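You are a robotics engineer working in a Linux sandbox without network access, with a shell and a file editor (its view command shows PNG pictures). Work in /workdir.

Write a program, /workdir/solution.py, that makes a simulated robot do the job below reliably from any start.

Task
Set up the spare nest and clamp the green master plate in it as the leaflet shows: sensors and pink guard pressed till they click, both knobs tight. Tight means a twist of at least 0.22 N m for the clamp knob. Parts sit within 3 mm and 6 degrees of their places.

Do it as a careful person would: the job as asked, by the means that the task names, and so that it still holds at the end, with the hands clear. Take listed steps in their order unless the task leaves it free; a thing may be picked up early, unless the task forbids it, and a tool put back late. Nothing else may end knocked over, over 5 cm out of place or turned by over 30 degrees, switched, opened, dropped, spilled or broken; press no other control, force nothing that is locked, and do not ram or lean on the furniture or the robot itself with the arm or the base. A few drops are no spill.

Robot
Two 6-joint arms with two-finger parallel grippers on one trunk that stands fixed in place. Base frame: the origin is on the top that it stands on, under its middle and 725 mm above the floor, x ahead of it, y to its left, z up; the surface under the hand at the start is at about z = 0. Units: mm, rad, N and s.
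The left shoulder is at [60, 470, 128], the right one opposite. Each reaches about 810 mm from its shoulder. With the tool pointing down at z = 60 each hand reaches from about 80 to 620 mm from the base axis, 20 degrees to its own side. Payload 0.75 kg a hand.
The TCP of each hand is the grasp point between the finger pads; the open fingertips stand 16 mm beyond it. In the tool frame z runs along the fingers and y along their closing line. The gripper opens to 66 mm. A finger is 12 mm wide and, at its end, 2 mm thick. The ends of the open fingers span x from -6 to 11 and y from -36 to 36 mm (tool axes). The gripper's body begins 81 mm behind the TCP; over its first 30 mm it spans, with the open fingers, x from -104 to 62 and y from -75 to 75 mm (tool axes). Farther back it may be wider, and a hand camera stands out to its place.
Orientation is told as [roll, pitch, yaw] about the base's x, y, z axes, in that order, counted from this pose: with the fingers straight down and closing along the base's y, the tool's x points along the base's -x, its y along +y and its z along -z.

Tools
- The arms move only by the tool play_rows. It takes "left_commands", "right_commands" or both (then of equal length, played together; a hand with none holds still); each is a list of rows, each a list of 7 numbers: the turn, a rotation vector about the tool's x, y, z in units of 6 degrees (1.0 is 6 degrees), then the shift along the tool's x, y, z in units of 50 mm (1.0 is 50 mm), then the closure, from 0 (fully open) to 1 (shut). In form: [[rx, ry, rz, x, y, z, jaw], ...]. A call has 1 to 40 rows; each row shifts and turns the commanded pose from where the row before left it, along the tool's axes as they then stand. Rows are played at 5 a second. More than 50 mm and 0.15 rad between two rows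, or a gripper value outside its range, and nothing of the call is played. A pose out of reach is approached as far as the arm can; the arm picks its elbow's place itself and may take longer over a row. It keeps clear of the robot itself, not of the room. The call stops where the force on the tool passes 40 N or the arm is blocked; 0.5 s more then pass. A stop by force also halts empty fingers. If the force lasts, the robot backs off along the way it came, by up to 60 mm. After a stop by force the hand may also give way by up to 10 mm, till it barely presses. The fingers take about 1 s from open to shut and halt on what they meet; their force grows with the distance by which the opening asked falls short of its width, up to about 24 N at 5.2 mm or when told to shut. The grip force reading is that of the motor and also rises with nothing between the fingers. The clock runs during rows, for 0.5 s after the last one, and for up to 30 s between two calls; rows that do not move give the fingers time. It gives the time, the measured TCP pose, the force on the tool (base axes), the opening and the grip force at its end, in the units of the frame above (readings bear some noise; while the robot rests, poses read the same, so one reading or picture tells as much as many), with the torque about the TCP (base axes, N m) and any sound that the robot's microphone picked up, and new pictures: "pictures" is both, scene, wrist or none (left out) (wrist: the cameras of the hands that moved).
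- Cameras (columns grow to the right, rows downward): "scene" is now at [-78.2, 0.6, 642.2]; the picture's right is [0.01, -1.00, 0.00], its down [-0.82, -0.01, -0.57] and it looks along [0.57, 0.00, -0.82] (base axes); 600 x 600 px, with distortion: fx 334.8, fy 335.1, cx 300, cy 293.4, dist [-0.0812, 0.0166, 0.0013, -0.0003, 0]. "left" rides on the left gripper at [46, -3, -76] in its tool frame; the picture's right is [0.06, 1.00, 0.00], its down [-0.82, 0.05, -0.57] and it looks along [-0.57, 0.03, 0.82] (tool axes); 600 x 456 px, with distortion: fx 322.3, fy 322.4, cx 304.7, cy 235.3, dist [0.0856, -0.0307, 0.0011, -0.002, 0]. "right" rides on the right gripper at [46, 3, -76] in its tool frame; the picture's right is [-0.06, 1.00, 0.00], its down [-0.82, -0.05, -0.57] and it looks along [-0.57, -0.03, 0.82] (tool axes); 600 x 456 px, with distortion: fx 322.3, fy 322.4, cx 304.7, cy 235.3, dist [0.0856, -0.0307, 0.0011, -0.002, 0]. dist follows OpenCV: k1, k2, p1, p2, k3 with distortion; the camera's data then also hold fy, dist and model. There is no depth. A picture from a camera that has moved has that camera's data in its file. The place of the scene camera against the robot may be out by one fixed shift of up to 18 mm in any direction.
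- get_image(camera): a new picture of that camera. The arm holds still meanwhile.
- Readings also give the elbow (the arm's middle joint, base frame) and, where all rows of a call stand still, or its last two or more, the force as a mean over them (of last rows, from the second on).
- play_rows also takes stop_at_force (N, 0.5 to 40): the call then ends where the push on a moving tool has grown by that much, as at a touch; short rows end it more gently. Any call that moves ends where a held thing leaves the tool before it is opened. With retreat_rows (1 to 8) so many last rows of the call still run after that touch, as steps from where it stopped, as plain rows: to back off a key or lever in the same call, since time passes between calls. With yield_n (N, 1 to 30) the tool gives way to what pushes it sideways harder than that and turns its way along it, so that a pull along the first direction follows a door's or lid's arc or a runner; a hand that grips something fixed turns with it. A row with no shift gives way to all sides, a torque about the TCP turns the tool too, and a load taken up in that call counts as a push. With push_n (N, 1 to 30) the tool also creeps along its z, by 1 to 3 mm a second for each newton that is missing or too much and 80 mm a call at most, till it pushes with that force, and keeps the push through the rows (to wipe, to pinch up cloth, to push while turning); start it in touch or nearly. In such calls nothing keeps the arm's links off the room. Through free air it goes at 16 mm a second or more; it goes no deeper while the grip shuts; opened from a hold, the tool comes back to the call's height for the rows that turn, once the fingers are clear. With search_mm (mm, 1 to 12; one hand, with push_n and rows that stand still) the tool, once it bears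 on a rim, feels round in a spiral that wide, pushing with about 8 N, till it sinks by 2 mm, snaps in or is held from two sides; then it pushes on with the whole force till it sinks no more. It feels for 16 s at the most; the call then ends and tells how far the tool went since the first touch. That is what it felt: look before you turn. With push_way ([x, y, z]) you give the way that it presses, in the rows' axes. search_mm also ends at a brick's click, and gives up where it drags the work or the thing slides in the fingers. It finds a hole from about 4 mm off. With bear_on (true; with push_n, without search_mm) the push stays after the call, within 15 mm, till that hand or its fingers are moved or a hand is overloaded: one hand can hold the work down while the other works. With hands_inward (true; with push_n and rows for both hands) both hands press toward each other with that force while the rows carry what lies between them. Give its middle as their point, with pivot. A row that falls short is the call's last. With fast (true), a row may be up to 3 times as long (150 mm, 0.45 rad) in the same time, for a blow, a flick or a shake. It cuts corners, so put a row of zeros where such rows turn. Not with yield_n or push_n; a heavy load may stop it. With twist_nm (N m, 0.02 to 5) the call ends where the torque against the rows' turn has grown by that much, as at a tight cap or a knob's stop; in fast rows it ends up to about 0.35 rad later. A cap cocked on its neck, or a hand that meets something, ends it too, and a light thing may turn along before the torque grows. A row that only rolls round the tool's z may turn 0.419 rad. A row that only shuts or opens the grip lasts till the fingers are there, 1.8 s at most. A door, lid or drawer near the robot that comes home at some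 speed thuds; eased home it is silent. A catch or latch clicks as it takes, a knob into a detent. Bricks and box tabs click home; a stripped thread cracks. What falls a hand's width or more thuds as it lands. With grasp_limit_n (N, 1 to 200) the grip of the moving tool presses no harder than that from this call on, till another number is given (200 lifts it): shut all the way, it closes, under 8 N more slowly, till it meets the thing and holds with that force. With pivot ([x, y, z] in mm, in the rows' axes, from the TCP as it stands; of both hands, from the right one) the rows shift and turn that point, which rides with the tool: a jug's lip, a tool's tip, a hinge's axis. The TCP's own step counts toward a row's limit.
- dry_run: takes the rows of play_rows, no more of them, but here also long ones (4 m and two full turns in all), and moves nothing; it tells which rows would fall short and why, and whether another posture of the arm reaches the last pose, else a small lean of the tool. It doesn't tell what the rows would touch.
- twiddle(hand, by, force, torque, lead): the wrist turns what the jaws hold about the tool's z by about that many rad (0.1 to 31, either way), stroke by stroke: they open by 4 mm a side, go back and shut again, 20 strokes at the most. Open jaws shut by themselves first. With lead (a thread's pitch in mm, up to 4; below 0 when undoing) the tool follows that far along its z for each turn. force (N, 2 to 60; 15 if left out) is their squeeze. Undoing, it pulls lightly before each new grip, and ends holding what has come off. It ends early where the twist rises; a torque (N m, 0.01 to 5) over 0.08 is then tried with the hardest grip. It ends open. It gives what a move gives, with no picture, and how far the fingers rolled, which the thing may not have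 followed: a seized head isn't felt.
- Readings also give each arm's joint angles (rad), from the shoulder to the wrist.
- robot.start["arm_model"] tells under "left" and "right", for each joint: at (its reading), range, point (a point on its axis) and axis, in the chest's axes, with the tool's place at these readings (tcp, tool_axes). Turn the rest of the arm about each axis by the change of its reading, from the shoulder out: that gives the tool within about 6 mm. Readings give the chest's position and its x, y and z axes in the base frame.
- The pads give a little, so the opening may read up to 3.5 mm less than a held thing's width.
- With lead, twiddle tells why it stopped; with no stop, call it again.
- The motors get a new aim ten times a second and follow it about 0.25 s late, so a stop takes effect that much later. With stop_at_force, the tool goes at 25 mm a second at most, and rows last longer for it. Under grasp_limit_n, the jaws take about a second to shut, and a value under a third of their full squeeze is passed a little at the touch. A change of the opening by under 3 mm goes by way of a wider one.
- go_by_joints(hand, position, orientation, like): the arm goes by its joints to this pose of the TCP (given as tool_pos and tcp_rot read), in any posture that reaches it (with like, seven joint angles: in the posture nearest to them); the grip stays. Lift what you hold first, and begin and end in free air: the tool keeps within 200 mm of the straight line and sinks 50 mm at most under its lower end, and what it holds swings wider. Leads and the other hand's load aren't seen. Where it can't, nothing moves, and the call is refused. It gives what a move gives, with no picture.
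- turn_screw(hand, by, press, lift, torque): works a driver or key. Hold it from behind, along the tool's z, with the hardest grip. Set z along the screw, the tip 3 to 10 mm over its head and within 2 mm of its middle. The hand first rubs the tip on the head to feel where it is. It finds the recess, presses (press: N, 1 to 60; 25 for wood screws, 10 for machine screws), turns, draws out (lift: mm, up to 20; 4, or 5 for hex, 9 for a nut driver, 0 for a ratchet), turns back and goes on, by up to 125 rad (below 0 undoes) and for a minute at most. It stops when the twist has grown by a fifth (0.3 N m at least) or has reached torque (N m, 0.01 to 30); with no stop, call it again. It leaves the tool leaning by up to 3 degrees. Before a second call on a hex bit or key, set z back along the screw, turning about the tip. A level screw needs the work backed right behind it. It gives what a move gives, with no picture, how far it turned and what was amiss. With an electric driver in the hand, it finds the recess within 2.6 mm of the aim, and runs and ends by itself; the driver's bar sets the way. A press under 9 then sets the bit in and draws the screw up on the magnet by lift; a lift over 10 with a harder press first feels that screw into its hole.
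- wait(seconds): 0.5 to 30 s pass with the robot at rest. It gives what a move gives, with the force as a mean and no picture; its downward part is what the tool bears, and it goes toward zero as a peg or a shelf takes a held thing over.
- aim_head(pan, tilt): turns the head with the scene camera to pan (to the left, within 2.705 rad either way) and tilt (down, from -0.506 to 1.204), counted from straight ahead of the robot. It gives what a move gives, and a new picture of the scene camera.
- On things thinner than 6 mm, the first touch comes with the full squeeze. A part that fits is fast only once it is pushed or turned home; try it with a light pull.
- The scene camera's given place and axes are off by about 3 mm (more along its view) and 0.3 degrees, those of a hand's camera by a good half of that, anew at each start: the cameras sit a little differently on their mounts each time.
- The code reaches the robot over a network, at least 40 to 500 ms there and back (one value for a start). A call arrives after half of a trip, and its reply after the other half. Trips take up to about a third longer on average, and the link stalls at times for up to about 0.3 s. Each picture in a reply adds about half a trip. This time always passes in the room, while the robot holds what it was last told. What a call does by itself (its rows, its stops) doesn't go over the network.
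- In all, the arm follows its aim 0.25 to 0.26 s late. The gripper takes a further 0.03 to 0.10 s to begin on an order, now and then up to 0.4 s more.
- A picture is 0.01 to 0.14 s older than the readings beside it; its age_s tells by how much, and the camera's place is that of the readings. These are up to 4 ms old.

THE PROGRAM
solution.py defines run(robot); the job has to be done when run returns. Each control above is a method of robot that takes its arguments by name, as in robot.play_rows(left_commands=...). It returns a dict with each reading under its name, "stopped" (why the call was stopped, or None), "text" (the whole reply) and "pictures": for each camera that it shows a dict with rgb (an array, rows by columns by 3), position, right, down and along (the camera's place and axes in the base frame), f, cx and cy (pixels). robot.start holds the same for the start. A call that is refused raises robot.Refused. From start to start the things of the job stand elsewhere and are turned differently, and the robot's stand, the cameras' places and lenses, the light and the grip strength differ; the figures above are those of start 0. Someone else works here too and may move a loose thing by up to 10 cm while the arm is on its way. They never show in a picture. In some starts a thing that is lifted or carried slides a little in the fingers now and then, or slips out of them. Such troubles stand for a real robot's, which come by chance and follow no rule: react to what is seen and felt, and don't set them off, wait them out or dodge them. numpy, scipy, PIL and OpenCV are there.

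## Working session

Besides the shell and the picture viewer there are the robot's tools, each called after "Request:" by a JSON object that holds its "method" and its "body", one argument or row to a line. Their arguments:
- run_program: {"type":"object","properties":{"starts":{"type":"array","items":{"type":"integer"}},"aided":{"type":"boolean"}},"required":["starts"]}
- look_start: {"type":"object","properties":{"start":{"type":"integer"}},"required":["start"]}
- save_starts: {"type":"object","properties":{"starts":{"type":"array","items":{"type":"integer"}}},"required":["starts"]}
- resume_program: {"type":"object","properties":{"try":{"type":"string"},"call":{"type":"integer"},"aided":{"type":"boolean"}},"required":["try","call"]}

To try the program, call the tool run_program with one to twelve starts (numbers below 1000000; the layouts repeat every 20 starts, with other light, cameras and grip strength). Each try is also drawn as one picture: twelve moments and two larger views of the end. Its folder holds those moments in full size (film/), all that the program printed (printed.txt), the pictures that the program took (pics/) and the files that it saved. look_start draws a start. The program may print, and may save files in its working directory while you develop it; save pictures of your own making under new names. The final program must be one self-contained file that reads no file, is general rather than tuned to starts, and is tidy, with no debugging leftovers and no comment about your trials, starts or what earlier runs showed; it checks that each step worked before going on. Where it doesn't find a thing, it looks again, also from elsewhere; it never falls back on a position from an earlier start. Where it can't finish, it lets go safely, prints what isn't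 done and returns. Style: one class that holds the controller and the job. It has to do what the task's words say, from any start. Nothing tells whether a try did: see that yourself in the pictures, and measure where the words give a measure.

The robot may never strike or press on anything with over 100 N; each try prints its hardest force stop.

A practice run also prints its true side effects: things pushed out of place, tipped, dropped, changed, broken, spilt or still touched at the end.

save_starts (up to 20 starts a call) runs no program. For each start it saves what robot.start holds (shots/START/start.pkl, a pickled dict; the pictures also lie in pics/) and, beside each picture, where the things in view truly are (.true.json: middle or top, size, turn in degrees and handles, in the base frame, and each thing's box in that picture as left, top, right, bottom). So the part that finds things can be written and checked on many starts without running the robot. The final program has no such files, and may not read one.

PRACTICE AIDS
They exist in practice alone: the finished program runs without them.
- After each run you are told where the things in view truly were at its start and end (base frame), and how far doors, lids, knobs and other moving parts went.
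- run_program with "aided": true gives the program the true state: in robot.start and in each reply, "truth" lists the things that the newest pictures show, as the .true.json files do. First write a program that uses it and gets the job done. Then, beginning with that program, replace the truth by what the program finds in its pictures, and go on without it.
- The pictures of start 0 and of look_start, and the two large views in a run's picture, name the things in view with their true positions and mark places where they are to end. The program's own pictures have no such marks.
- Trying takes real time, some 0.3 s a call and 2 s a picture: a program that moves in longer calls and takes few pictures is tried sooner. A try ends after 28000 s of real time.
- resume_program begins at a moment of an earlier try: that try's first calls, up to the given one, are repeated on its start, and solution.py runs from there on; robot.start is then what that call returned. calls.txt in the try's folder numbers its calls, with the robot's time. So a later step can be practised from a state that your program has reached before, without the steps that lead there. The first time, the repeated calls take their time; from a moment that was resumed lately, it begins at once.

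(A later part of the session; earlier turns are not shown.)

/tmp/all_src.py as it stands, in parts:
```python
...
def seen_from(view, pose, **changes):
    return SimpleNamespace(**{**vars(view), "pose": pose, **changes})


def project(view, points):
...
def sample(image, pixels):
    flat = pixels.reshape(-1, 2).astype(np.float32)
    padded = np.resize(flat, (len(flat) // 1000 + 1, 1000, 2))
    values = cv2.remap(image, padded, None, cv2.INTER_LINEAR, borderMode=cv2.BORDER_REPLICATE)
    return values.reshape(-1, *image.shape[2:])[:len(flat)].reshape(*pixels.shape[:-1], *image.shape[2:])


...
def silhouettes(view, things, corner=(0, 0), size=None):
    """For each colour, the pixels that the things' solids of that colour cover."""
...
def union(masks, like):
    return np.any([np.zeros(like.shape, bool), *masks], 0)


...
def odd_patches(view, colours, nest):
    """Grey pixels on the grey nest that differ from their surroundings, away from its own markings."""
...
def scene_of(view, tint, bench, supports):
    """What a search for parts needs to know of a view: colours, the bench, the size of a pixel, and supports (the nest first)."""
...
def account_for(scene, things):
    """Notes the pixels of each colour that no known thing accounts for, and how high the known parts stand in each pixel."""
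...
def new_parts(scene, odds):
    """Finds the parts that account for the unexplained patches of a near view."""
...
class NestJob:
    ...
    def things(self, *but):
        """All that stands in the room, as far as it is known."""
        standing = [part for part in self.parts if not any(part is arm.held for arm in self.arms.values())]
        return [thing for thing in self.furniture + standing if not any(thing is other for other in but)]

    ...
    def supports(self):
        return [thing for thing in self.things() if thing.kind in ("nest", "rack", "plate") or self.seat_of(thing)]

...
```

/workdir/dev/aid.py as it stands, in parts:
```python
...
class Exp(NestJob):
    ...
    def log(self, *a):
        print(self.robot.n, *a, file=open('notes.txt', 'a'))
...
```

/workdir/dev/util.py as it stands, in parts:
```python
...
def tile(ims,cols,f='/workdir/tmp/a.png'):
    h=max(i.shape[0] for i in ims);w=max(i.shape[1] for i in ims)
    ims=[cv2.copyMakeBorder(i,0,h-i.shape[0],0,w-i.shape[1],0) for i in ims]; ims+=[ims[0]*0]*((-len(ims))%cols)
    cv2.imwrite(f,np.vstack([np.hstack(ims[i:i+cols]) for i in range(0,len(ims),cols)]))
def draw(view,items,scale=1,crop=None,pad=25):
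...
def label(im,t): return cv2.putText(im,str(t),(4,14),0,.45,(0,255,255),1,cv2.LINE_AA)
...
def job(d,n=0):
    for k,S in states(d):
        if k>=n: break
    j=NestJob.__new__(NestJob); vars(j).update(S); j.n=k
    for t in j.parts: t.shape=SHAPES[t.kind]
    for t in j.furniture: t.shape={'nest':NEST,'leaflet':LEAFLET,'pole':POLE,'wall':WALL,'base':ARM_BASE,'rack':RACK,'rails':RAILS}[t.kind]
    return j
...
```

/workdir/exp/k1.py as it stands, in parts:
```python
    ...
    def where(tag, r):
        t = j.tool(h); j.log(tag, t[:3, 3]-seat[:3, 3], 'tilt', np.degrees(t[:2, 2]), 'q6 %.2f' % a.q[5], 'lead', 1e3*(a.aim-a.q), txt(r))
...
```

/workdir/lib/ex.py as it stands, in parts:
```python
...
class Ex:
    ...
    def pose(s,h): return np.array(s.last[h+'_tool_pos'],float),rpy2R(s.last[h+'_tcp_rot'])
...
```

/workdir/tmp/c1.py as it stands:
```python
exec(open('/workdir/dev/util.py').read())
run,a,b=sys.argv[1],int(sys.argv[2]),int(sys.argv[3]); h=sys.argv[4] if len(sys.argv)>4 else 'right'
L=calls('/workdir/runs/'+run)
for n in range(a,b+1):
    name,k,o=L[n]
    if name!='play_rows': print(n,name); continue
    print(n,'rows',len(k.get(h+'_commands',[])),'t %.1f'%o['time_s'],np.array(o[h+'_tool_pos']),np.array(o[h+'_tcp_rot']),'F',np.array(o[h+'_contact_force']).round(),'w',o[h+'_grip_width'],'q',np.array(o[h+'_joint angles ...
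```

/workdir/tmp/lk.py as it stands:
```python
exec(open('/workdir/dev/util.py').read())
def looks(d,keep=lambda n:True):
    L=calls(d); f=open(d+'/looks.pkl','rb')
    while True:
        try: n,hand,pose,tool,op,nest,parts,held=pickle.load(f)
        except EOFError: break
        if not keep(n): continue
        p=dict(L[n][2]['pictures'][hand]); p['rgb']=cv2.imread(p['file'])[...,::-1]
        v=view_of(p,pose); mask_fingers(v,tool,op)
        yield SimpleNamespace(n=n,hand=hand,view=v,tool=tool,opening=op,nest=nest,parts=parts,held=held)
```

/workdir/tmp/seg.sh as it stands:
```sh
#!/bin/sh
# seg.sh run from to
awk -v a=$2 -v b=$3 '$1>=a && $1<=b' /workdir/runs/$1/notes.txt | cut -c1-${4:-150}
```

View /workdir/tmp/a.png

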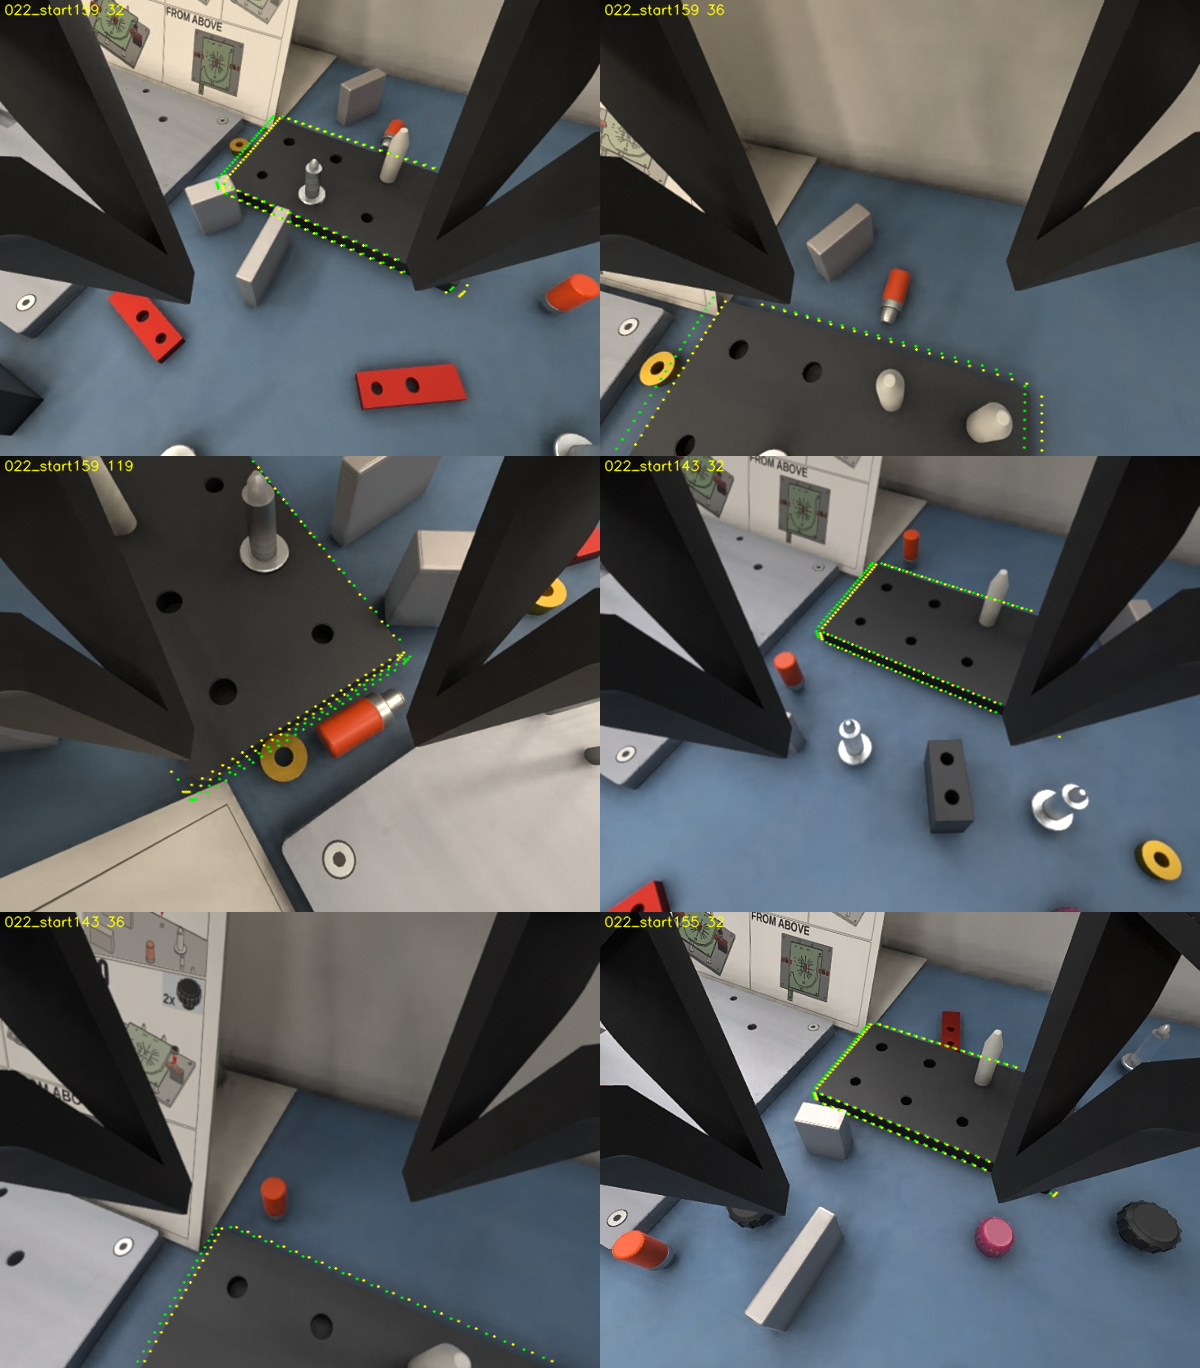

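```bash
cd /workdir && sh tmp/seg.sh 022_start143 160 262 230; cat tmp/p2.py tmp/t4.py
```

```text
160 PLAN long block left cost 0.5 lean 5 5 w 14.0 [190. -60.  50.] [484. 105.  54.] seat True t 321 cpu 31
163     measure long block share 0.79 n 57 step [-0.56 -1.25 -0.19] [-0.03 -0.   -0.45]
163     obs [191. -12. 151.] seeds 1
170     pre [-1.13  0.58 -2.95] [0.33 0.18 0.07]
173     held long block share 0.67 n 37 step [-1.63 -0.05 -1.22] [-0.06  0.89 -0.15]
175     held long block share 0.73 n 40 step [-0.01 -0.04 -0.01] [-0.16  0.07  0.05]
175     nest nest share 0.64 n 49 step [-0.16 -0.47 -0.46] [-0.04  0.01  0.04]
179      above [-0.23  1.42 15.86] [-0.22 -0.27  0.16]
180      stirred [-0.17  0.99  2.3 ] [ 0.19  0.01 -0.09]
181      pushed [0.13 0.16 0.76] [-0.04  0.13  0.06]
184     nest nest share 0.91 n 105 step [-0.06 -0.38 -0.8 ] [-0.16 -0.04  0.02]
184     sits long block share 0.94 n 48 step [ 0.18 -0.41 -1.94] [-0.1   0.27  0.01]
184 PLAN medium block left cost 0.4 lean 5 5 w 18.0 [110.  50.  50.] [401. 118.  54.] seat True t 369 cpu 32
186     measure medium block share 0.82 n 31 step [-0.18 -2.52 -0.07] [-0.01 -0.01 -0.63]
186     obs [ 81.  61. 162.] seeds 0
189     pre [-0.58 -0.27  1.47] [ 0.59  0.37 -0.02]
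192     held medium block share 0.73 n 35 step [ 0.56 -0.01 -0.43] [-0.09  0.26 -0.  ]
194     held medium block share 0.69 n 34 step [ 0.18  0.2  -0.64] [0.05 0.07 0.11]
194     nest nest share 0.79 n 57 step [-0.72 -0.06  0.18] [ 0.01 -0.03  0.15]
198      above [ 0.62  2.09 17.43] [-0.41 -0.57  0.14]
199      stirred [-0.02  0.23  5.36] [-0.29 -0.27 -0.18]
200      pushed [ 0.03 -0.12 -0.15] [-0.14 -0.26 -0.09]
203     nest nest share 0.92 n 91 step [-0.22 -0.72 -0.95] [-0.15 -0.01 -0.03]
203     sits medium block share 0.95 n 55 step [-0.45  0.78 -1.37] [1.1  0.72 0.41]
205     obs [330. 203. 208.] seeds 5 GONE short block[317. 128.   4.] q0.59 t0
207     nest nest share 0.80 n 276 step [-0.24 -0.46 -0.44] [-0.03 -0.05  0.05]
207     sits short block share 0.57 n 31 step [-0.83  0.21  1.24] [-0.19  0.69  0.05]
209     obs [409. 234. 260.] seeds 5
213     obs [275.  67. 261.] seeds 4
215     obs [364.  76. 249.] seeds 2
217     obs [365. 199. 254.] seeds 9
219     obs [255. 213. 260.] seeds 8
221     nest nest share 0.85 n 134 step [-0.46 -0.38 -0.12] [-0.03 -0.09 -0.01]
221     sits short block share 0.28 n 15 step [-0.06  0.78  2.69] [-0.02 -0.28  0.13]
223     obs [444. 226. 258.] seeds 4
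227     obs [388.  85. 255.] seeds 4
229     obs [390.  93. 250.] seeds 2
231     obs [346. 170. 261.] seeds 5
233     obs [270.  35. 260.] seeds 6
235     obs [382. 156. 258.] seeds 5
237     obs [333. 195. 261.] seeds 3
239     obs [478. 367. 259.] seeds 7
241     obs [336. 363. 261.] seeds 3 NEW short block[318. 144.  16.] q0.68 t0
243     obs [269. 204. 220.] seeds 8 NEW finger[195.  40.   0.] q0.88 t0 GONE finger[195.  40.   0.] q0.91 t0 short block[318. 144.  16.] q0.43 t0
245     nest nest share 0.82 n 284 step [-0.36 -0.53 -0.37] [ 0.   -0.03  0.03]
245     sits short block share 0.56 n 30 step [-0.79  0.17  0.99] [-0.15  0.6   0.17]
247     obs [410. 232. 261.] seeds 3
251     obs [275.  69. 260.] seeds 3
253     obs [359.  75. 246.] seeds 2
255     obs [362. 201. 263.] seeds 6
257     obs [257. 216. 261.] seeds 7
259     nest nest share 0.79 n 273 step [-0.3  -0.53 -0.45] [-0.05 -0.05  0.01]
259     sits short block share 0.59 n 32 step [-1.13  0.35  0.93] [ 0.12  1.26 -0.05]
261     obs [288. 135. 262.] seeds 4
exec(open('/workdir/dev/util.py').read())
ims=[]
for a in sys.argv[1:]:
    run,ns=a.split(':'); d='/workdir/runs/'+run; L=calls(d)
    for n in ns.split(','):
        full=n.endswith('p'); n=int(n.strip('p'))
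        while not L[n][2]['pictures']: n-=1
        F=sorted(glob.glob(f'{d}/dbg_{n:04d}_*.jpg'))
        im=cv2.imread(F[0]) if F and not full else pic(L,n)[:,72:528]
        ims.append(cv2.putText(cv2.resize(im,(300,300)),run[-3:]+' %d'%n,(4,290),0,.5,(0,255,255)))
tile(ims,4)
import sys
src=open('/workdir/tmp/lk.py').read()
u=open('/workdir/dev/util.py').read().replace('/workdir/src/',sys.argv[1]+'/').replace('/tmp/all_src.py','/tmp/all_%d.py'%len(sys.argv[1]))
exec(u); exec(src.split('\n',1)[1])
import re
for run in sorted(os.path.basename(d) for d in glob.glob('/workdir/runs/020*')):
    obs=[int(l.split()[0]) for l in open(f'/workdir/runs/{run}/notes.txt') if ' obs ' in l]
    first=[int(l.split()[0]) for l in open(f'/workdir/runs/{run}/notes.txt') if ' PLAN ' in l][0]
    obs=[n for n in obs if n<=first][:7]
    j=job(run,1); j.parts=[p for p in j.parts if p.kind=='plate']
    for l in looks('/workdir/runs/'+run,lambda n:n in obs): j.observe(l.hand,l.view)
    for p in sorted(j.parts,key=lambda p:(p.kind,round(p.pose[0,3]))): print(run,p.kind,carry(p.pose,KINDS[p.kind].middle).round(),'%.1f'%p.quality,'t%.0f'%(np.degrees(np.arccos(abs(p.pose[2,2])))//10))
```

```bash
cd /workdir && sh tmp/seg.sh 022_start143 112 160 200; python tmp/p2.py 022_start143:149,153,155,156,157,158,160,207,221,245,259,205p
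```

```text
115 PLAN long block right cost 3.1 lean 0 0 w 14.0 [ 331. -181.   50.] [190. -60.  50.] rest False t 229 cpu 26
117     measure long block share 0.65 n 44 step [ 0.01 -0.03 -0.08] [-0.01 -0.01 -0.18]
117     obs [ 330. -224.  161.] seeds 1 NEW finger[195.  39.  -0.] q0.76 t0 GONE finger[196.  39.   0.] q0.85 t0
120     pre [-0.93 -0.78 -0.38] [-0.37  0.33 -0.27]
123     held long block share 0.74 n 37 step [-0.44  0.18  0.14] [ 0.14 -0.04  0.03]
125     held long block share 0.65 n 33 step [-0.2  -0.14  0.37] [-0.07  0.44 -0.1 ]
129 PLAN short block right cost 3.1 lean 25 25 w 22.0 [ 183. -412.   50.] [317. 128.  54.] seat True t 251 cpu 27
130 SETBACK the right arm was stopped: stopped in row 24 (right hand): the arm was blocked (arm near the robot's body); the commanded pose is now the measured one [ 191.11 -416.22  135.2 ] 
131 PLAN short block right cost 3.2 lean 30 30 w 22.0 [ 183. -412.   -0.] [317. 128.   4.] seat True t 260 cpu 28
133     measure short block share 0.77 n 30 step [ 0.48  1.31 -0.16] [-0.02 -0.03  1.47]
133     obs [ 234. -474.  146.] seeds 0
138     pre [ 0.28  0.52 -0.64] [ -0.27 -12.78  -0.16]
141     held short block share 0.74 n 31 step [-1.07 -0.18 -0.07] [-0.02 -1.38 -0.05]
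144 DROPPED short block [308.6   91.68  78.78]
146     held short block share 0.37 n 15 step [ 0.51 -0.15 -0.54] [-0.01  0.05 -0.07]
146     held short block share 0.37 n 15 step [ 0.51 -0.15 -0.54] [-0.01  0.05 -0.07]
146     nest nest share 0.87 n 134 step [-0.8   1.14  0.36] [ 0.23  0.01 -0.01]
150      above [ 0.1   1.02 20.16] [ 0.19 -0.32  0.12]
151      stirred [ 0.32 -3.11  8.34] [-0.88  0.26  0.25]
152      pushed [ 0.28 -2.12  3.55] [-0.67  0.5   0.07]
155     nest nest share 0.76 n 109 step [-0.71  0.95  0.17] [ 0.17  0.03 -0.02]
155     sits short block share 0.42 n 22 step [-0.56  0.56  4.37] [0.18 0.61 0.24]
157     nest nest share 0.74 n 118 step [-0.39  0.65  0.66] [0.12 0.01 0.09]
157     sits short block share 0.15 n 10 step [-0.19  0.25  1.04] [ 0.09 -0.48 -0.04]
159     nest nest share 0.78 n 115 step [-0.15  0.72  0.96] [ 0.13 -0.03  0.09]
159     sits short block share 0.15 n 10 step [0.63 1.77 5.03] [-0.79  0.5  -0.12]
159 SETBACK the short block does not sit in its seat [332.73 101.84  80.34] 
160 PLAN long block left cost 0.5 lean 5 5 w 14.0 [190. -60.  50.] [484. 105.  54.] seat True t 321 cpu 31
```

View /workdir/tmp/a.png

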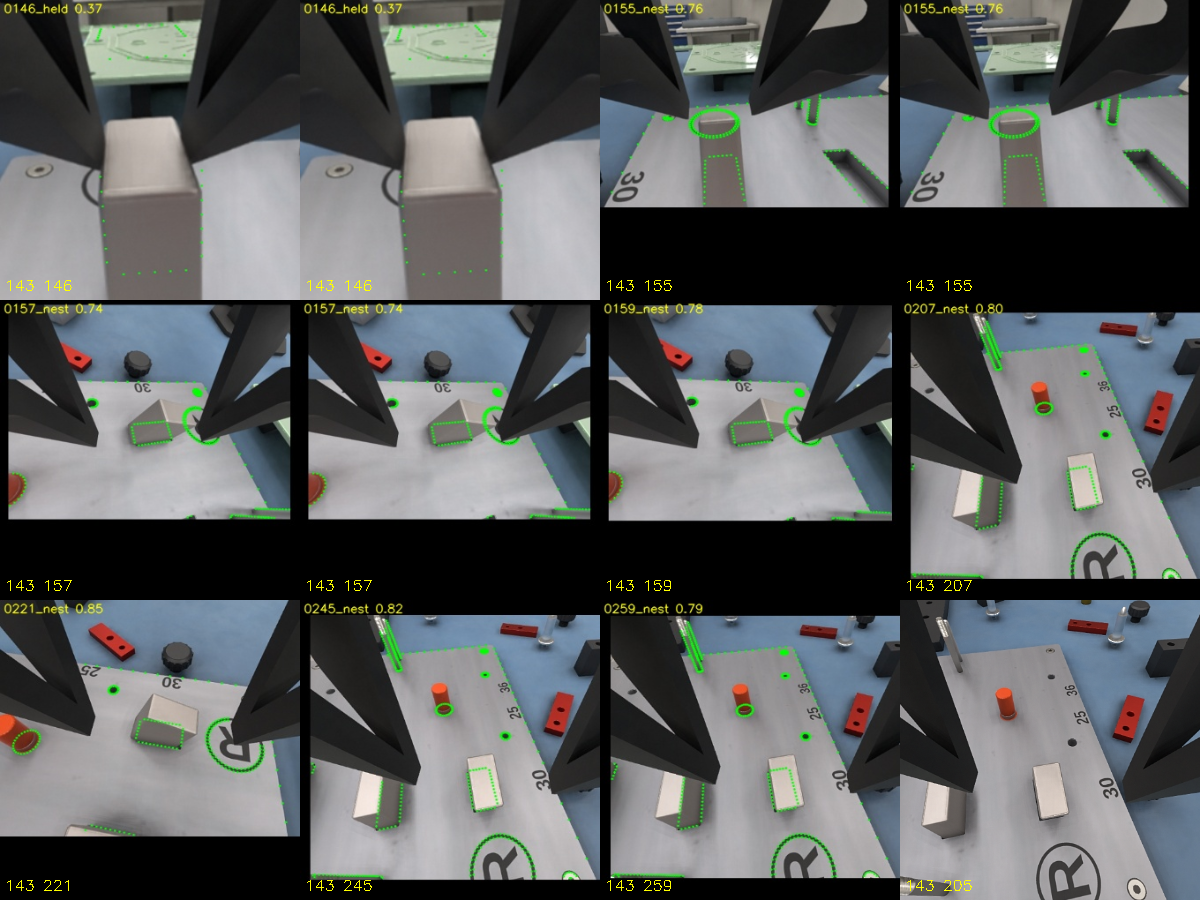

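```bash
cd /workdir && cat dev/drop.py; ls runs/022_start143 | grep -v dbg_ ; python tmp/c1.py 022_start143 142 156
```

```text
_Exp = Exp
class Exp(_Exp):
    drops = None
    def insert(self, hand, seat, goal):
        arm = self.arms[hand]
        if self.drops is None:
            self.rng = r = np.random.default_rng(int(abs(sum(self.robot.start['pictures']['scene']['position']))*1000 + self.robot.start['pictures']['scene']['f']*100))
            self.drops = [r.choice(['sensor', 'medium block', 'short block', 'pin', 'post', 'pillar', 'plate'])] + list(r.choice(['finger', 'collar', 'knob', 'guard'], 2, replace=False))
            self.log('DROPS', self.drops)
        if seat.kind in self.drops:
            self.drops.remove(seat.kind)
            T = shift(z=KINDS[seat.kind].mouth + 36) @ goal @ inverse(arm.grip)
            T = shift(*unit((self.tool(hand)[:3, 3] - T[:3, 3]) * [1, 1, 0]) * self.rng.uniform(10, 130) * (1.8 if seat.kind == 'plate' else 1)) @ T
            gap = headroom(relief_of(self.things()).wide, T[None], np.r_[finger_points(66), carry(arm.grip, surface_points(arm.held.shape))])[0]
            self.travel(hand, shift(z=max(18 - gap, 0)) @ T)
            self.set_opening(hand, arm.opening + 10, rest=4); self.set_opening(hand, 0, rest=6)
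            self.log('DROPPED', seat.kind, self.tool(hand)[:3, 3])
        _Exp.insert(self, hand, seat, goal)
calls.pkl
calls.txt
film
film.png
looks.pkl
notes.txt
pics
printed.txt
solution.py
states.pkl
142 rows 22 t 286.1 [316.7  88.2  76.2] [-0.01 -0.63  1.63] F [3. 4. 2.] w 21.2 q [ 1.04  0.64  0.    1.25  0.48  0.76 -0.85]   []
143 rows 4 t 287.8 [316.7  87.8  75.2] [-0.01 -0.63  1.63] F [2. 4. 4.] w 31.1 q [ 1.04  0.64  0.    1.25  0.48  0.76 -0.85]   []
144 rows 6 t 289.8 [316.6  87.9  75.1] [-0.01 -0.63  1.63] F [ 1. -1.  3.] w 21.1 q [ 1.04  0.64  0.    1.25  0.48  0.76 -0.85]   []
145 rows 6 t 291.6 [325.3 117.4  78.5] [-0.01 -0.62  1.62] F [1. 0. 3.] w 21.1 q [ 1.05  0.76  0.    1.03  0.42  0.85 -0.77]   []
146 get_image
147 rows 5 t 293.6 [324.1 124.6  70.8] [-0.03 -0.68  1.62] F [ 4.  6. 12.] w 21.1 q [ 1.06  0.76  0.    1.07  0.46  0.76 -0.81]   []
148 rows 8 t 295.8 [323.5 125.6  70.2] [-0.03 -0.67  1.64] F [-4. -4. 14.] w 21.1 q [ 1.06  0.76  0.    1.07  0.47  0.76 -0.82]   []
149 rows 7 t 297.7 [323.8 124.6  69.5] [-0.03 -0.67  1.63] F [ 5. 14. 25.] w 21.3 q [ 1.06  0.76  0.    1.06  0.46  0.77 -0.81]   []
150 rows 7 t 299.7 [324.2 121.7  54. ] [-0.02 -0.64  1.63] F [-6. -3. 21.] w 21.7 q [ 1.06  0.79  0.    1.06  0.45  0.78 -0.81]   []
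151 rows 27 t 305.7 [324.7 118.1  42.4] [-0.01 -0.62  1.63] F [ 2.  6. 28.] w 21.4 q [ 1.05  0.8   0.    1.07  0.45  0.78 -0.82]   []
152 rows 14 t 309.1 [324.7 119.   37.6] [-0.   -0.62  1.62] F [-0.  2. 28.] w 21.4 q [ 1.05  0.81  0.    1.07  0.46  0.77 -0.82]   []
153 rows 5 t 309.9 [323.8 116.5  31.8] [ 0.   -0.61  1.62] F [-5. -8. -1.] w 23.4 q [ 1.05  0.82  0.    1.07  0.46  0.78 -0.82] stopped in row 2 (right hand): the force on the to  []
154 rows 6 t 311.7 [326.  116.2  79.4] [ 0.   -0.6   1.61] F [-1. -1. -7.] w 33.5 q [ 1.05  0.77  0.    1.    0.4   0.89 -0.74]   []
155 get_image
156 rows 17 t 316.1 [342.6  95.1  80.2] [-0.25  0.07  2.99] F [-10. -23.  -2.] w 66.2 q [ 1.1   0.97  0.    0.52  0.01  1.39 -1.9 ]   []
```

```bash
cd /workdir && export OMP_NUM_THREADS=1 && cp -r src tmp/src_022 && cat > tmp/r3.py <<'E'
exec(open('/workdir/tmp/lk.py').read())
run='022_start155'
print(''.join(l[:200]+'\n' for l in open(f'/workdir/runs/{run}/notes.txt').read().split('\n') if 'post' in l and ('DROP' in l or 'SETB' in l)))
obs=[int(l.split()[0]) for l in open(f'/workdir/runs/{run}/notes.txt') if ' obs ' in l]
j=job(run,310); P=np.array([547,-46,24.])+j.nest.pose[:3,3]-[400,50,0]
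ims=[]
for l in looks('/workdir/runs/'+run,lambda n:n in obs and n>295):
    u=project(l.view,P[None])
    if sample(l.view.free,u)[0]<1 or np.linalg.norm(l.view.pose[:3,3]-P)>330: continue
    j=job(run,l.n)
    scene = scene_of(l.view, j.arms[l.hand].tint, j.bench, j.supports())
    scene.odd = odd_patches(l.view, scene.colours, j.nest) & ~union(silhouettes(l.view, j.supports()[1:]).values(), l.view.free)
    account_for(scene,j.things())
    new_parts.log.clear(); F=new_parts(scene,{'post':1.0})
    print(l.n,u.round(),[(s.tolist(),t) for s,t in new_parts.log if np.linalg.norm(s-u)<70],[(p.pose[:3,3].round(),p.quality) for p in F])
    v=seen_from(l.view,l.view.pose,rgb=l.view.rgb*np.where(scene.news['grey'][...,None],[1,.6,.6],1))
    ims.append(label(cv2.resize(draw(v,[],3,(P,70)),(280,280)),l.n))
    if len(ims)>=12: break
tile(ims,4)
E
timeout 500 python tmp/r3.py; grep -h " held " runs/02[012]*/notes.txt | awk '{for(i=1;i<=NF;i++) if($i=="share") s=$(i+1); n++; if(s<0.42) b++} END{print n,b}'; grep " held " runs/02[012]*/notes.txt | awk '{for(i=1;i<=NF;i++) if($i=="share") s=$(i+1); if(s<0.43) print}' | cut -c1-150
```

```text
72 DROPS [np.str_('post'), np.str_('knob'), np.str_('finger')]
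295 DROPPED post [511.59 -86.51  96.48]

302 [[281. 218.]] [([300, 209], 'post q0.28 in0.92')] []
338 [[364. 246.]] [([345, 243], 'post q0.31 in0.97')] []
347 [[347. 200.]] [([335, 178], 'post q0.43 in0.86')] []
379 [[364. 247.]] [([344, 244], 'post q0.52 in0.90')] []
385 [[369. 204.]] [([390, 206], 'post q0.71 in0.98')] [(array([531., -51.,   0.]), np.float64(0.7077937071010266)), (array([434.,  -2.,  18.]), 0.6777326565143824)]
454 [[325. 220.]] [([316, 195], 'post q0.53 in1.00'), ([344, 217], 'post q0.36 in1.00')] []
492 [[363. 248.]] [([344, 244], 'post q0.43 in0.88')] []
501 [[284. 225.]] [([303, 213], 'post q0.24 in0.86')] []
534 [[271. 257.]] [([255, 239], 'post q0.55 in0.87'), ([263, 192], 'post q0.53 in0.87')] []
542 [[360. 231.]] [([356, 208], 'post q0.49 in0.85')] []
544 [[225.  48.]] [([192, 63], 'post q0.37 in0.77')] []
612 [[351. 210.]] [([317, 183], 'post q0.38 in1.00')] []
2085 116
runs/020_start101/notes.txt:130     held sensor share 0.38 n 31 step [-0.31 -0.07 -0.3 ] [ 0.   -0.51 -0.02]
runs/020_start101/notes.txt:130     held sensor share 0.35 n 29 step [-0.33 -0.07 -0.26] [ 0.   -0.55 -0.02]
runs/020_start101/notes.txt:132     held sensor share 0.36 n 29 step [-0.27 -0.11 -0.5 ] [-0.   -0.51  0.01]
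runs/020_start101/notes.txt:132     held sensor share 0.36 n 29 step [-0.27 -0.11 -0.5 ] [-0.   -0.51  0.01]
runs/020_start101/notes.txt:156     held sensor share 0.41 n 19 step [-0.13 -0.   -0.14] [-0.01 -0.9  -0.01]
runs/020_start101/notes.txt:266     held sensor share 0.37 n 22 step [1.92 0.08 0.74] [0.   0.07 0.02]
runs/020_start101/notes.txt:266     held sensor share 0.35 n 21 step [1.92 0.03 0.76] [0.   0.09 0.01]
runs/020_start101/notes.txt:277     held sensor share 0.34 n 22 step [ 0.03  0.04 -0.48] [ 0.01 -1.52  0.02]
runs/020_start101/notes.txt:277     held sensor share 0.38 n 25 step [ 0.03  0.04 -0.45] [ 0.01 -1.42  0.02]
runs/020_start101/notes.txt:288     held sensor share 0.36 n 24 step [ 0.01  0.05 -0.35] [ 0.   -1.24  0.02]
runs/020_start101/notes.txt:288     held sensor share 0.39 n 26 step [ 0.12  0.06 -0.35] [-0.   -0.9   0.01]
runs/020_start101/notes.txt:862     held guard share 0.39 n 18 step [-0.12 -0.    0.21] [ 0.   -0.95 -0.  ]
runs/020_start101/notes.txt:862     held guard share 0.39 n 18 step [-0.12 -0.    0.21] [ 0.   -0.95 -0.  ]
runs/020_start101/notes.txt:873     held guard share 0.38 n 17 step [0.22 0.03 0.14] [ 0.01  0.49 -0.01]
runs/020_start101/notes.txt:873     held guard share 0.38 n 17 step [0.22 0.03 0.14] [ 0.01  0.49 -0.01]
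runs/020_start101/notes.txt:884     held guard share 0.37 n 17 step [-0.   -0.    0.22] [ 0.   -0.46 -0.  ]
runs/020_start101/notes.txt:884     held guard share 0.37 n 17 step [-0.   -0.    0.22] [ 0.   -0.46 -0.  ]
runs/020_start101/notes.txt:887     held guard share 0.31 n 14 step [ 0.13 -0.02  0.33] [-0.01  0.36  0.  ]
runs/020_start101/notes.txt:887     held guard share 0.31 n 14 step [ 0.13 -0.02  0.33] [-0.01  0.36  0.  ]
runs/020_start102/notes.txt:124     held long block share 0.40 n 10 step [-0.06  0.05  0.37] [0.03 0.   0.02]
runs/020_start104/notes.txt:163     held medium block share 0.25 n 11 step [-0.09 -0.13 -0.75] [-0.07 -1.03  0.  ]
runs/020_start104/notes.txt:163     held medium block share 0.25 n 11 step [-0.09 -0.13 -0.75] [-0.07 -1.03  0.  ]
runs/020_start104/notes.txt:172     held medium block share 0.33 n 16 step [-0.27 -0.08 -0.1 ] [-0.02 -0.59 -0.06]
runs/020_start104/notes.txt:172     held medium block share 0.32 n 15 step [-0.15 -0.06  0.11] [-0.01 -0.34 -0.06]
runs/020_start104/notes.txt:181     held medium block share 0.24 n 11 step [-0.48 -0.1  -0.3 ] [-0.04 -0.13 -0.03]
runs/020_start104/notes.txt:181     held medium block share 0.24 n 11 step [-0.48 -0.1  -0.3 ] [-0.04 -0.13 -0.03]
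runs/020_start104/notes.txt:705     held guard share 0.41 n 18 step [0.9  0.05 1.18] [ 0.02  0.21 -0.01]
runs/020_start104/notes.txt:705     held guard share 0.24 n 11 step [ 0.01  0.04 -0.18] [ 0.02 -0.07 -0.01]
runs/020_start104/notes.txt:716     held guard share 0.39 n 17 step [ 0.96 -0.02  0.47] [-0.01  0.23  0.  ]
runs/020_start104/notes.txt:716     held guard share 0.40 n 18 step [-0.56 -0.1  -0.15] [-0.02  0.07  0.01]
runs/020_start104/notes.txt:727     held guard share 0.40 n 17 step [1.02 0.03 0.87] [ 0.01  0.14 -0.  ]
runs/020_start104/notes.txt:727     held guard share 0.24 n 11 step [-0.64  0.01 -0.21] [ 0.    0.16 -0.  ]
runs/020_start104/notes.txt:730     held guard share 0.40 n 17 step [ 1.57 -0.03  0.72] [ 0.01 -0.3   0.  ]
runs/020_start104/notes.txt:730     held guard share 0.33 n 15 step [0.98 0.01 0.66] [-0.   -0.25 -0.  ]
runs/020_start105/notes.txt:209     held short block share 0.41 n 9 step [ 0.55  0.09 -0.48] [0.02 0.5  0.04]
runs/020_start110/notes.txt:127     held sensor share 0.36 n 32 step [-0.7  -0.09  0.91] [-0.01 -1.53  0.03]
runs/020_start110/notes.txt:127     held sensor share 0.39 n 35 step [-0.73 -0.09  0.98] [-0.01 -1.59  0.03]
runs/020_start111/notes.txt:423     held finger share 0.42 n 30 step [ 0.76 -0.06  0.61] [ 0.02 -0.06 -0.04]
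runs/020_start113/notes.txt:243     held long block share 0.42 n 22 step [ 0.11 -0.03 -0.04] [ 0.01  0.38 -0.06]
runs/020_start113/notes.txt:252     held long block share 0.37 n 20 step [-0.13 -0.03 -0.09] [ 0.03 -0.59 -0.09]
runs/020_start113/notes.txt:252     held long block share 0.37 n 20 step [-0.13 -0.03 -0.09] [ 0.03 -0.59 -0.09]
runs/020_start113/notes.txt:380     held post share 0.35 n 20 step [-0.7   0.11 -1.16] [-0.    0.95 -0.  ]
runs/020_start113/notes.txt:380     held post share 0.34 n 19 step [-0.32  0.06 -1.2 ] [ 0.05  2.8  -0.02]
runs/020_start113/notes.txt:382     held post share 0.36 n 19 step [-0.16 -0.11  0.02] [-0.07  0.21  0.03]
runs/020_start113/notes.txt:382     held post share 0.36 n 19 step [-0.12 -0.09 -0.02] [-0.07  0.18  0.03]
runs/020_start117/notes.txt:89     held sensor share 0.41 n 28 step [ 0.08 -0.03  0.53] [ 0.    0.83 -0.  ]
runs/020_start117/notes.txt:89     held sensor share 0.41 n 28 step [ 0.08 -0.03  0.53] [ 0.    0.83 -0.  ]
runs/020_start117/notes.txt:196     held short block share 0.41 n 17 step [0.47 0.05 0.36] [-0.    0.59  0.02]
runs/020_start117/notes.txt:281     held pin share 0.36 n 43 step [-0.   -0.01  0.14] [-0.02 -0.14 -0.  ]
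runs/020_start117/notes.txt:281     held pin share 0.38 n 45 step [ 0.01 -0.04  0.12] [-0.01 -0.07 -0.01]
runs/020_start117/notes.txt:283     held pin share 0.39 n 46 step [-0.01 -0.01  0.26] [-0.06 -0.19  0.  ]
runs/020_start117/notes.txt:283     held pin share 0.40 n 46 step [ 0.04 -0.02 -0.05] [-0.03  0.01 -0.  ]
runs/020_start117/notes.txt:290     held pin share 0.32 n 38 step [ 0.01 -0.04  0.06] [-0.01 -0.   -0.01]
runs/020_start117/notes.txt:290     held pin share 0.31 n 37 step [ 0.03 -0.02  0.03] [ 0.01 -0.06 -0.01]
runs/020_start119/notes.txt:214     held medium block share 0.26 n 13 step [ 0.18  0.19 -0.73] [0.1  0.6  0.07]
runs/020_start119/notes.txt:214     held medium block share 0.26 n 13 step [ 0.18  0.19 -0.73] [0.1  0.6  0.07]
runs/021_start126/notes.txt:596     held knob share 0.42 n 34 step [-0.17 -0.02  0.56] [ 0.01 -0.48  0.  ]
runs/021_start127/notes.txt:598     held finger share 0.00 n 0 step [0. 0. 0.] [0. 0. 0.]
runs/021_start127/notes.txt:598     held finger share 0.00 n 0 step [0. 0. 0.] [0. 0. 0.]
runs/021_start127/notes.txt:600     held finger share 0.00 n 0 step [0. 0. 0.] [0. 0. 0.]
runs/021_start127/notes.txt:600     held finger share 0.00 n 0 step [0. 0. 0.] [0. 0. 0.]
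runs/021_start127/notes.txt:649     held finger share 0.38 n 31 step [ 0.13  0.09 -0.74] [ 0.01 -0.27  0.06]
runs/021_start127/notes.txt:649     held finger share 0.36 n 29 step [ 0.33  0.15 -0.92] [0.02 0.25 0.09]
runs/021_start127/notes.txt:651     held finger share 0.38 n 31 step [ 0.12  0.02 -0.52] [ 0.   -0.55  0.04]
runs/021_start127/notes.txt:651     held finger share 0.35 n 29 step [ 0.12  0.02 -0.55] [ 0.   -0.53  0.04]
runs/021_start127/notes.txt:660     held finger share 0.27 n 22 step [-0.01 -0.12  0.28] [-0.01 -1.09  0.03]
runs/021_start127/notes.txt:660     held finger share 0.31 n 25 step [-0.02  0.05  0.49] [ 0.   -1.91  0.09]
runs/021_start127/notes.txt:667     held finger share 0.30 n 24 step [ 0.19 -0.13 -0.09] [-0.01 -1.06 -0.02]
runs/021_start127/notes.txt:667     held finger share 0.34 n 27 step [ 0.05 -0.1  -0.32] [-0.01 -0.17  0.03]
runs/021_start127/notes.txt:670     held finger share 0.34 n 28 step [ 0.07 -0.08 -0.1 ] [-0.01 -1.08 -0.03]
runs/021_start127/notes.txt:670     held finger share 0.30 n 24 step [ 0.1  -0.09 -0.27] [-0.01 -1.06 -0.06]
runs/021_start128/notes.txt:245     held pin share 0.26 n 23 step [-0.33  0.04 -0.26] [ 0.01 -0.01  0.01]
runs/021_start128/notes.txt:245     held pin share 0.26 n 23 step [-0.33  0.04 -0.26] [ 0.01 -0.01  0.01]
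runs/021_start128/notes.txt:246 SETBACK the right arm was stopped: stopped in row 15 (right hand): the held thing left the tool; the commanded pose is
runs/021_start128/notes.txt:265     held pin share 0.38 n 31 step [-0.16  0.07  0.21] [ 0.02  0.85 -0.03]
runs/021_start128/notes.txt:265     held pin share 0.38 n 31 step [-0.16  0.07  0.21] [ 0.02  0.85 -0.03]
runs/021_start128/notes.txt:299     held post share 0.36 n 20 step [-0.53 -0.    1.41] [ 0.07 -0.52 -0.1 ]
runs/021_start128/notes.txt:299     held post share 0.36 n 20 step [-0.53 -0.    1.41] [ 0.07 -0.52 -0.1 ]
runs/021_start128/notes.txt:316     held pin share 0.41 n 33 step [-0.16  0.02  0.57] [-0.02  0.19  0.03]
runs/021_start128/notes.txt:316     held pin share 0.41 n 33 step [-0.16  0.02  0.57] [-0.02  0.19  0.03]
runs/021_start128/notes.txt:410     held pillar share 0.15 n 13 step [-0.88 -0.07 -0.21] [-0.02  0.73 -0.03]
runs/021_start128/notes.txt:410     held pillar share 0.19 n 16 step [-1.27 -0.03 -0.77] [-0.01  3.13 -0.01]
runs/021_start130/notes.txt:116     held sensor share 0.41 n 35 step [-1.15 -0.02  1.26] [-0.   -1.65  0.01]
runs/021_start135/notes.txt:93     held medium block share 0.40 n 19 step [ 0.14 -0.06 -1.2 ] [ 0.02 -1.12 -0.04]
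runs/021_start135/notes.txt:136     held short block share 0.10 n 4 step [-1.08  0.02 -0.24] [-0.01  1.39  0.02]
runs/021_start135/notes.txt:136     held short block share 0.07 n 3 step [-0.23  0.03 -0.26] [0.01 0.68 0.01]
runs/021_start136/notes.txt:267     held post share 0.15 n 2 step [-0.13 -0.02  0.01] [-0.02  0.24 -0.01]
runs/021_start136/notes.txt:267     held post share 0.15 n 2 step [-0.13 -0.02  0.01] [-0.02  0.24 -0.01]
runs/021_start136/notes.txt:269     held post share 0.20 n 8 step [ 0.44 -0.02  0.18] [0.   0.41 0.  ]
runs/021_start136/notes.txt:269     held post share 0.31 n 4 step [-0.14  0.   -0.05] [0.   0.31 0.  ]
runs/021_start137/notes.txt:89     held sensor share 0.42 n 27 step [-0.06  0.   -0.02] [ 0.   -0.42 -0.01]
runs/021_start137/notes.txt:89     held sensor share 0.42 n 27 step [-0.06  0.   -0.02] [ 0.   -0.42 -0.01]
runs/021_start138/notes.txt:257     held pin share 0.17 n 15 step [-0.14  0.03 -0.08] [-0.02  0.2  -0.  ]
runs/021_start138/notes.txt:257     held pin share 0.24 n 22 step [ 0.09  0.01 -0.16] [0.01 1.27 0.  ]
runs/021_start138/notes.txt:260     held pin share 0.32 n 24 step [-0.35 -0.23 -0.05] [-0.17 -1.31 -0.02]
runs/021_start138/notes.txt:260     held pin share 0.29 n 22 step [-0.34 -0.22 -0.07] [-0.17 -1.25 -0.02]
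runs/022_start143/notes.txt:146     held short block share 0.37 n 15 step [ 0.51 -0.15 -0.54] [-0.01  0.05 -0.07]
runs/022_start143/notes.txt:146     held short block share 0.37 n 15 step [ 0.51 -0.15 -0.54] [-0.01  0.05 -0.07]
runs/022_start144/notes.txt:234     held pin share 0.40 n 36 step [ 0.4   0.02 -0.15] [ 0.04  0.71 -0.  ]
runs/022_start144/notes.txt:234     held pin share 0.38 n 53 step [0.44 0.1  0.82] [0.04 0.6  0.06]
runs/022_start144/notes.txt:241     held pin share 0.38 n 33 step [0.17 0.02 0.01] [0.01 0.23 0.  ]
runs/022_start144/notes.txt:241     held pin share 0.29 n 28 step [ 0.03 -0.   -0.03] [ 0.01  0.59 -0.  ]
runs/022_start144/notes.txt:248     held pin share 0.22 n 20 step [0.26 0.08 0.13] [-0.02 -0.36  0.02]
runs/022_start144/notes.txt:248     held pin share 0.26 n 26 step [0.23 0.15 0.22] [0.   0.04 0.03]
runs/022_start144/notes.txt:252     held pin share 0.11 n 7 step [-0.35  0.02 -0.05] [ 0.02 -0.21 -0.01]
runs/022_start144/notes.txt:252     held pin share 0.06 n 5 step [-0.07  0.04  0.09] [-0.01 -0.19  0.  ]
runs/022_start149/notes.txt:621     held knob share 0.34 n 30 step [ 0.15 -0.03 -0.4 ] [-0.02 -0.45  0.03]
runs/022_start149/notes.txt:621     held knob share 0.34 n 30 step [ 0.15 -0.03 -0.4 ] [-0.02 -0.45  0.03]
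runs/022_start152/notes.txt:216     held pin share 0.14 n 16 step [ 0.08 -0.06  0.14] [-0.05 -0.31  0.01]
runs/022_start152/notes.txt:216     held pin share 0.25 n 34 step [0.13 0.01 0.14] [ 0.04 -0.24  0.  ]
runs/022_start152/notes.txt:325     held pin share 0.42 n 34 step [-0.13  0.17 -0.47] [-0.02  0.39  0.03]
runs/022_start152/notes.txt:325     held pin share 0.42 n 34 step [-0.13  0.17 -0.47] [-0.02  0.39  0.03]
runs/022_start152/notes.txt:409     held post share 0.33 n 14 step [-0.4  -0.03 -0.47] [-0.02 -1.89 -0.03]
runs/022_start152/notes.txt:409     held post share 0.30 n 13 step [ 0.34 -0.11 -0.01] [-0.04  0.02 -0.05]
runs/022_start154/notes.txt:151     held short block share 0.22 n 9 step [-0.33 -0.   -0.23] [0.   1.66 0.01]
runs/022_start154/notes.txt:151     held short block share 0.22 n 9 step [-0.29 -0.01 -0.27] [-0.01  1.75  0.01]
runs/022_start154/notes.txt:591     held knob share 0.42 n 36 step [ 0.21  0.07 -0.08] [ 0.01  1.65 -0.01]
runs/022_start155/notes.txt:139     held long block share 0.39 n 7 step [ 0.22 -0.14 -0.33] [-0.06  0.3  -0.1 ]
runs/022_start155/notes.txt:141     held long block share 0.22 n 4 step [ 0.1  -0.06 -0.18] [-0.03  0.18 -0.05]
runs/022_start155/notes.txt:141     held long block share 0.22 n 4 step [ 0.1  -0.06 -0.18] [-0.03  0.18 -0.05]
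runs/022_start155/notes.txt:197     held long block share 0.37 n 20 step [-0.47  0.07 -0.12] [0.04 1.95 0.08]
runs/022_start155/notes.txt:197     held long block share 0.39 n 21 step [-0.5   0.07 -0.11] [0.03 1.92 0.08]
runs/022_start156/notes.txt:554     held finger share 0.38 n 31 step [-0.03  0.    0.46] [0.   1.3  0.01]
runs/022_start156/notes.txt:554     held finger share 0.38 n 31 step [-0.03  0.    0.46] [0.   1.3  0.01]
runs/022_start159/notes.txt:141     held sensor share 0.42 n 31 step [-0.27  0.03  0.23] [ 0.    1.25 -0.01]
```

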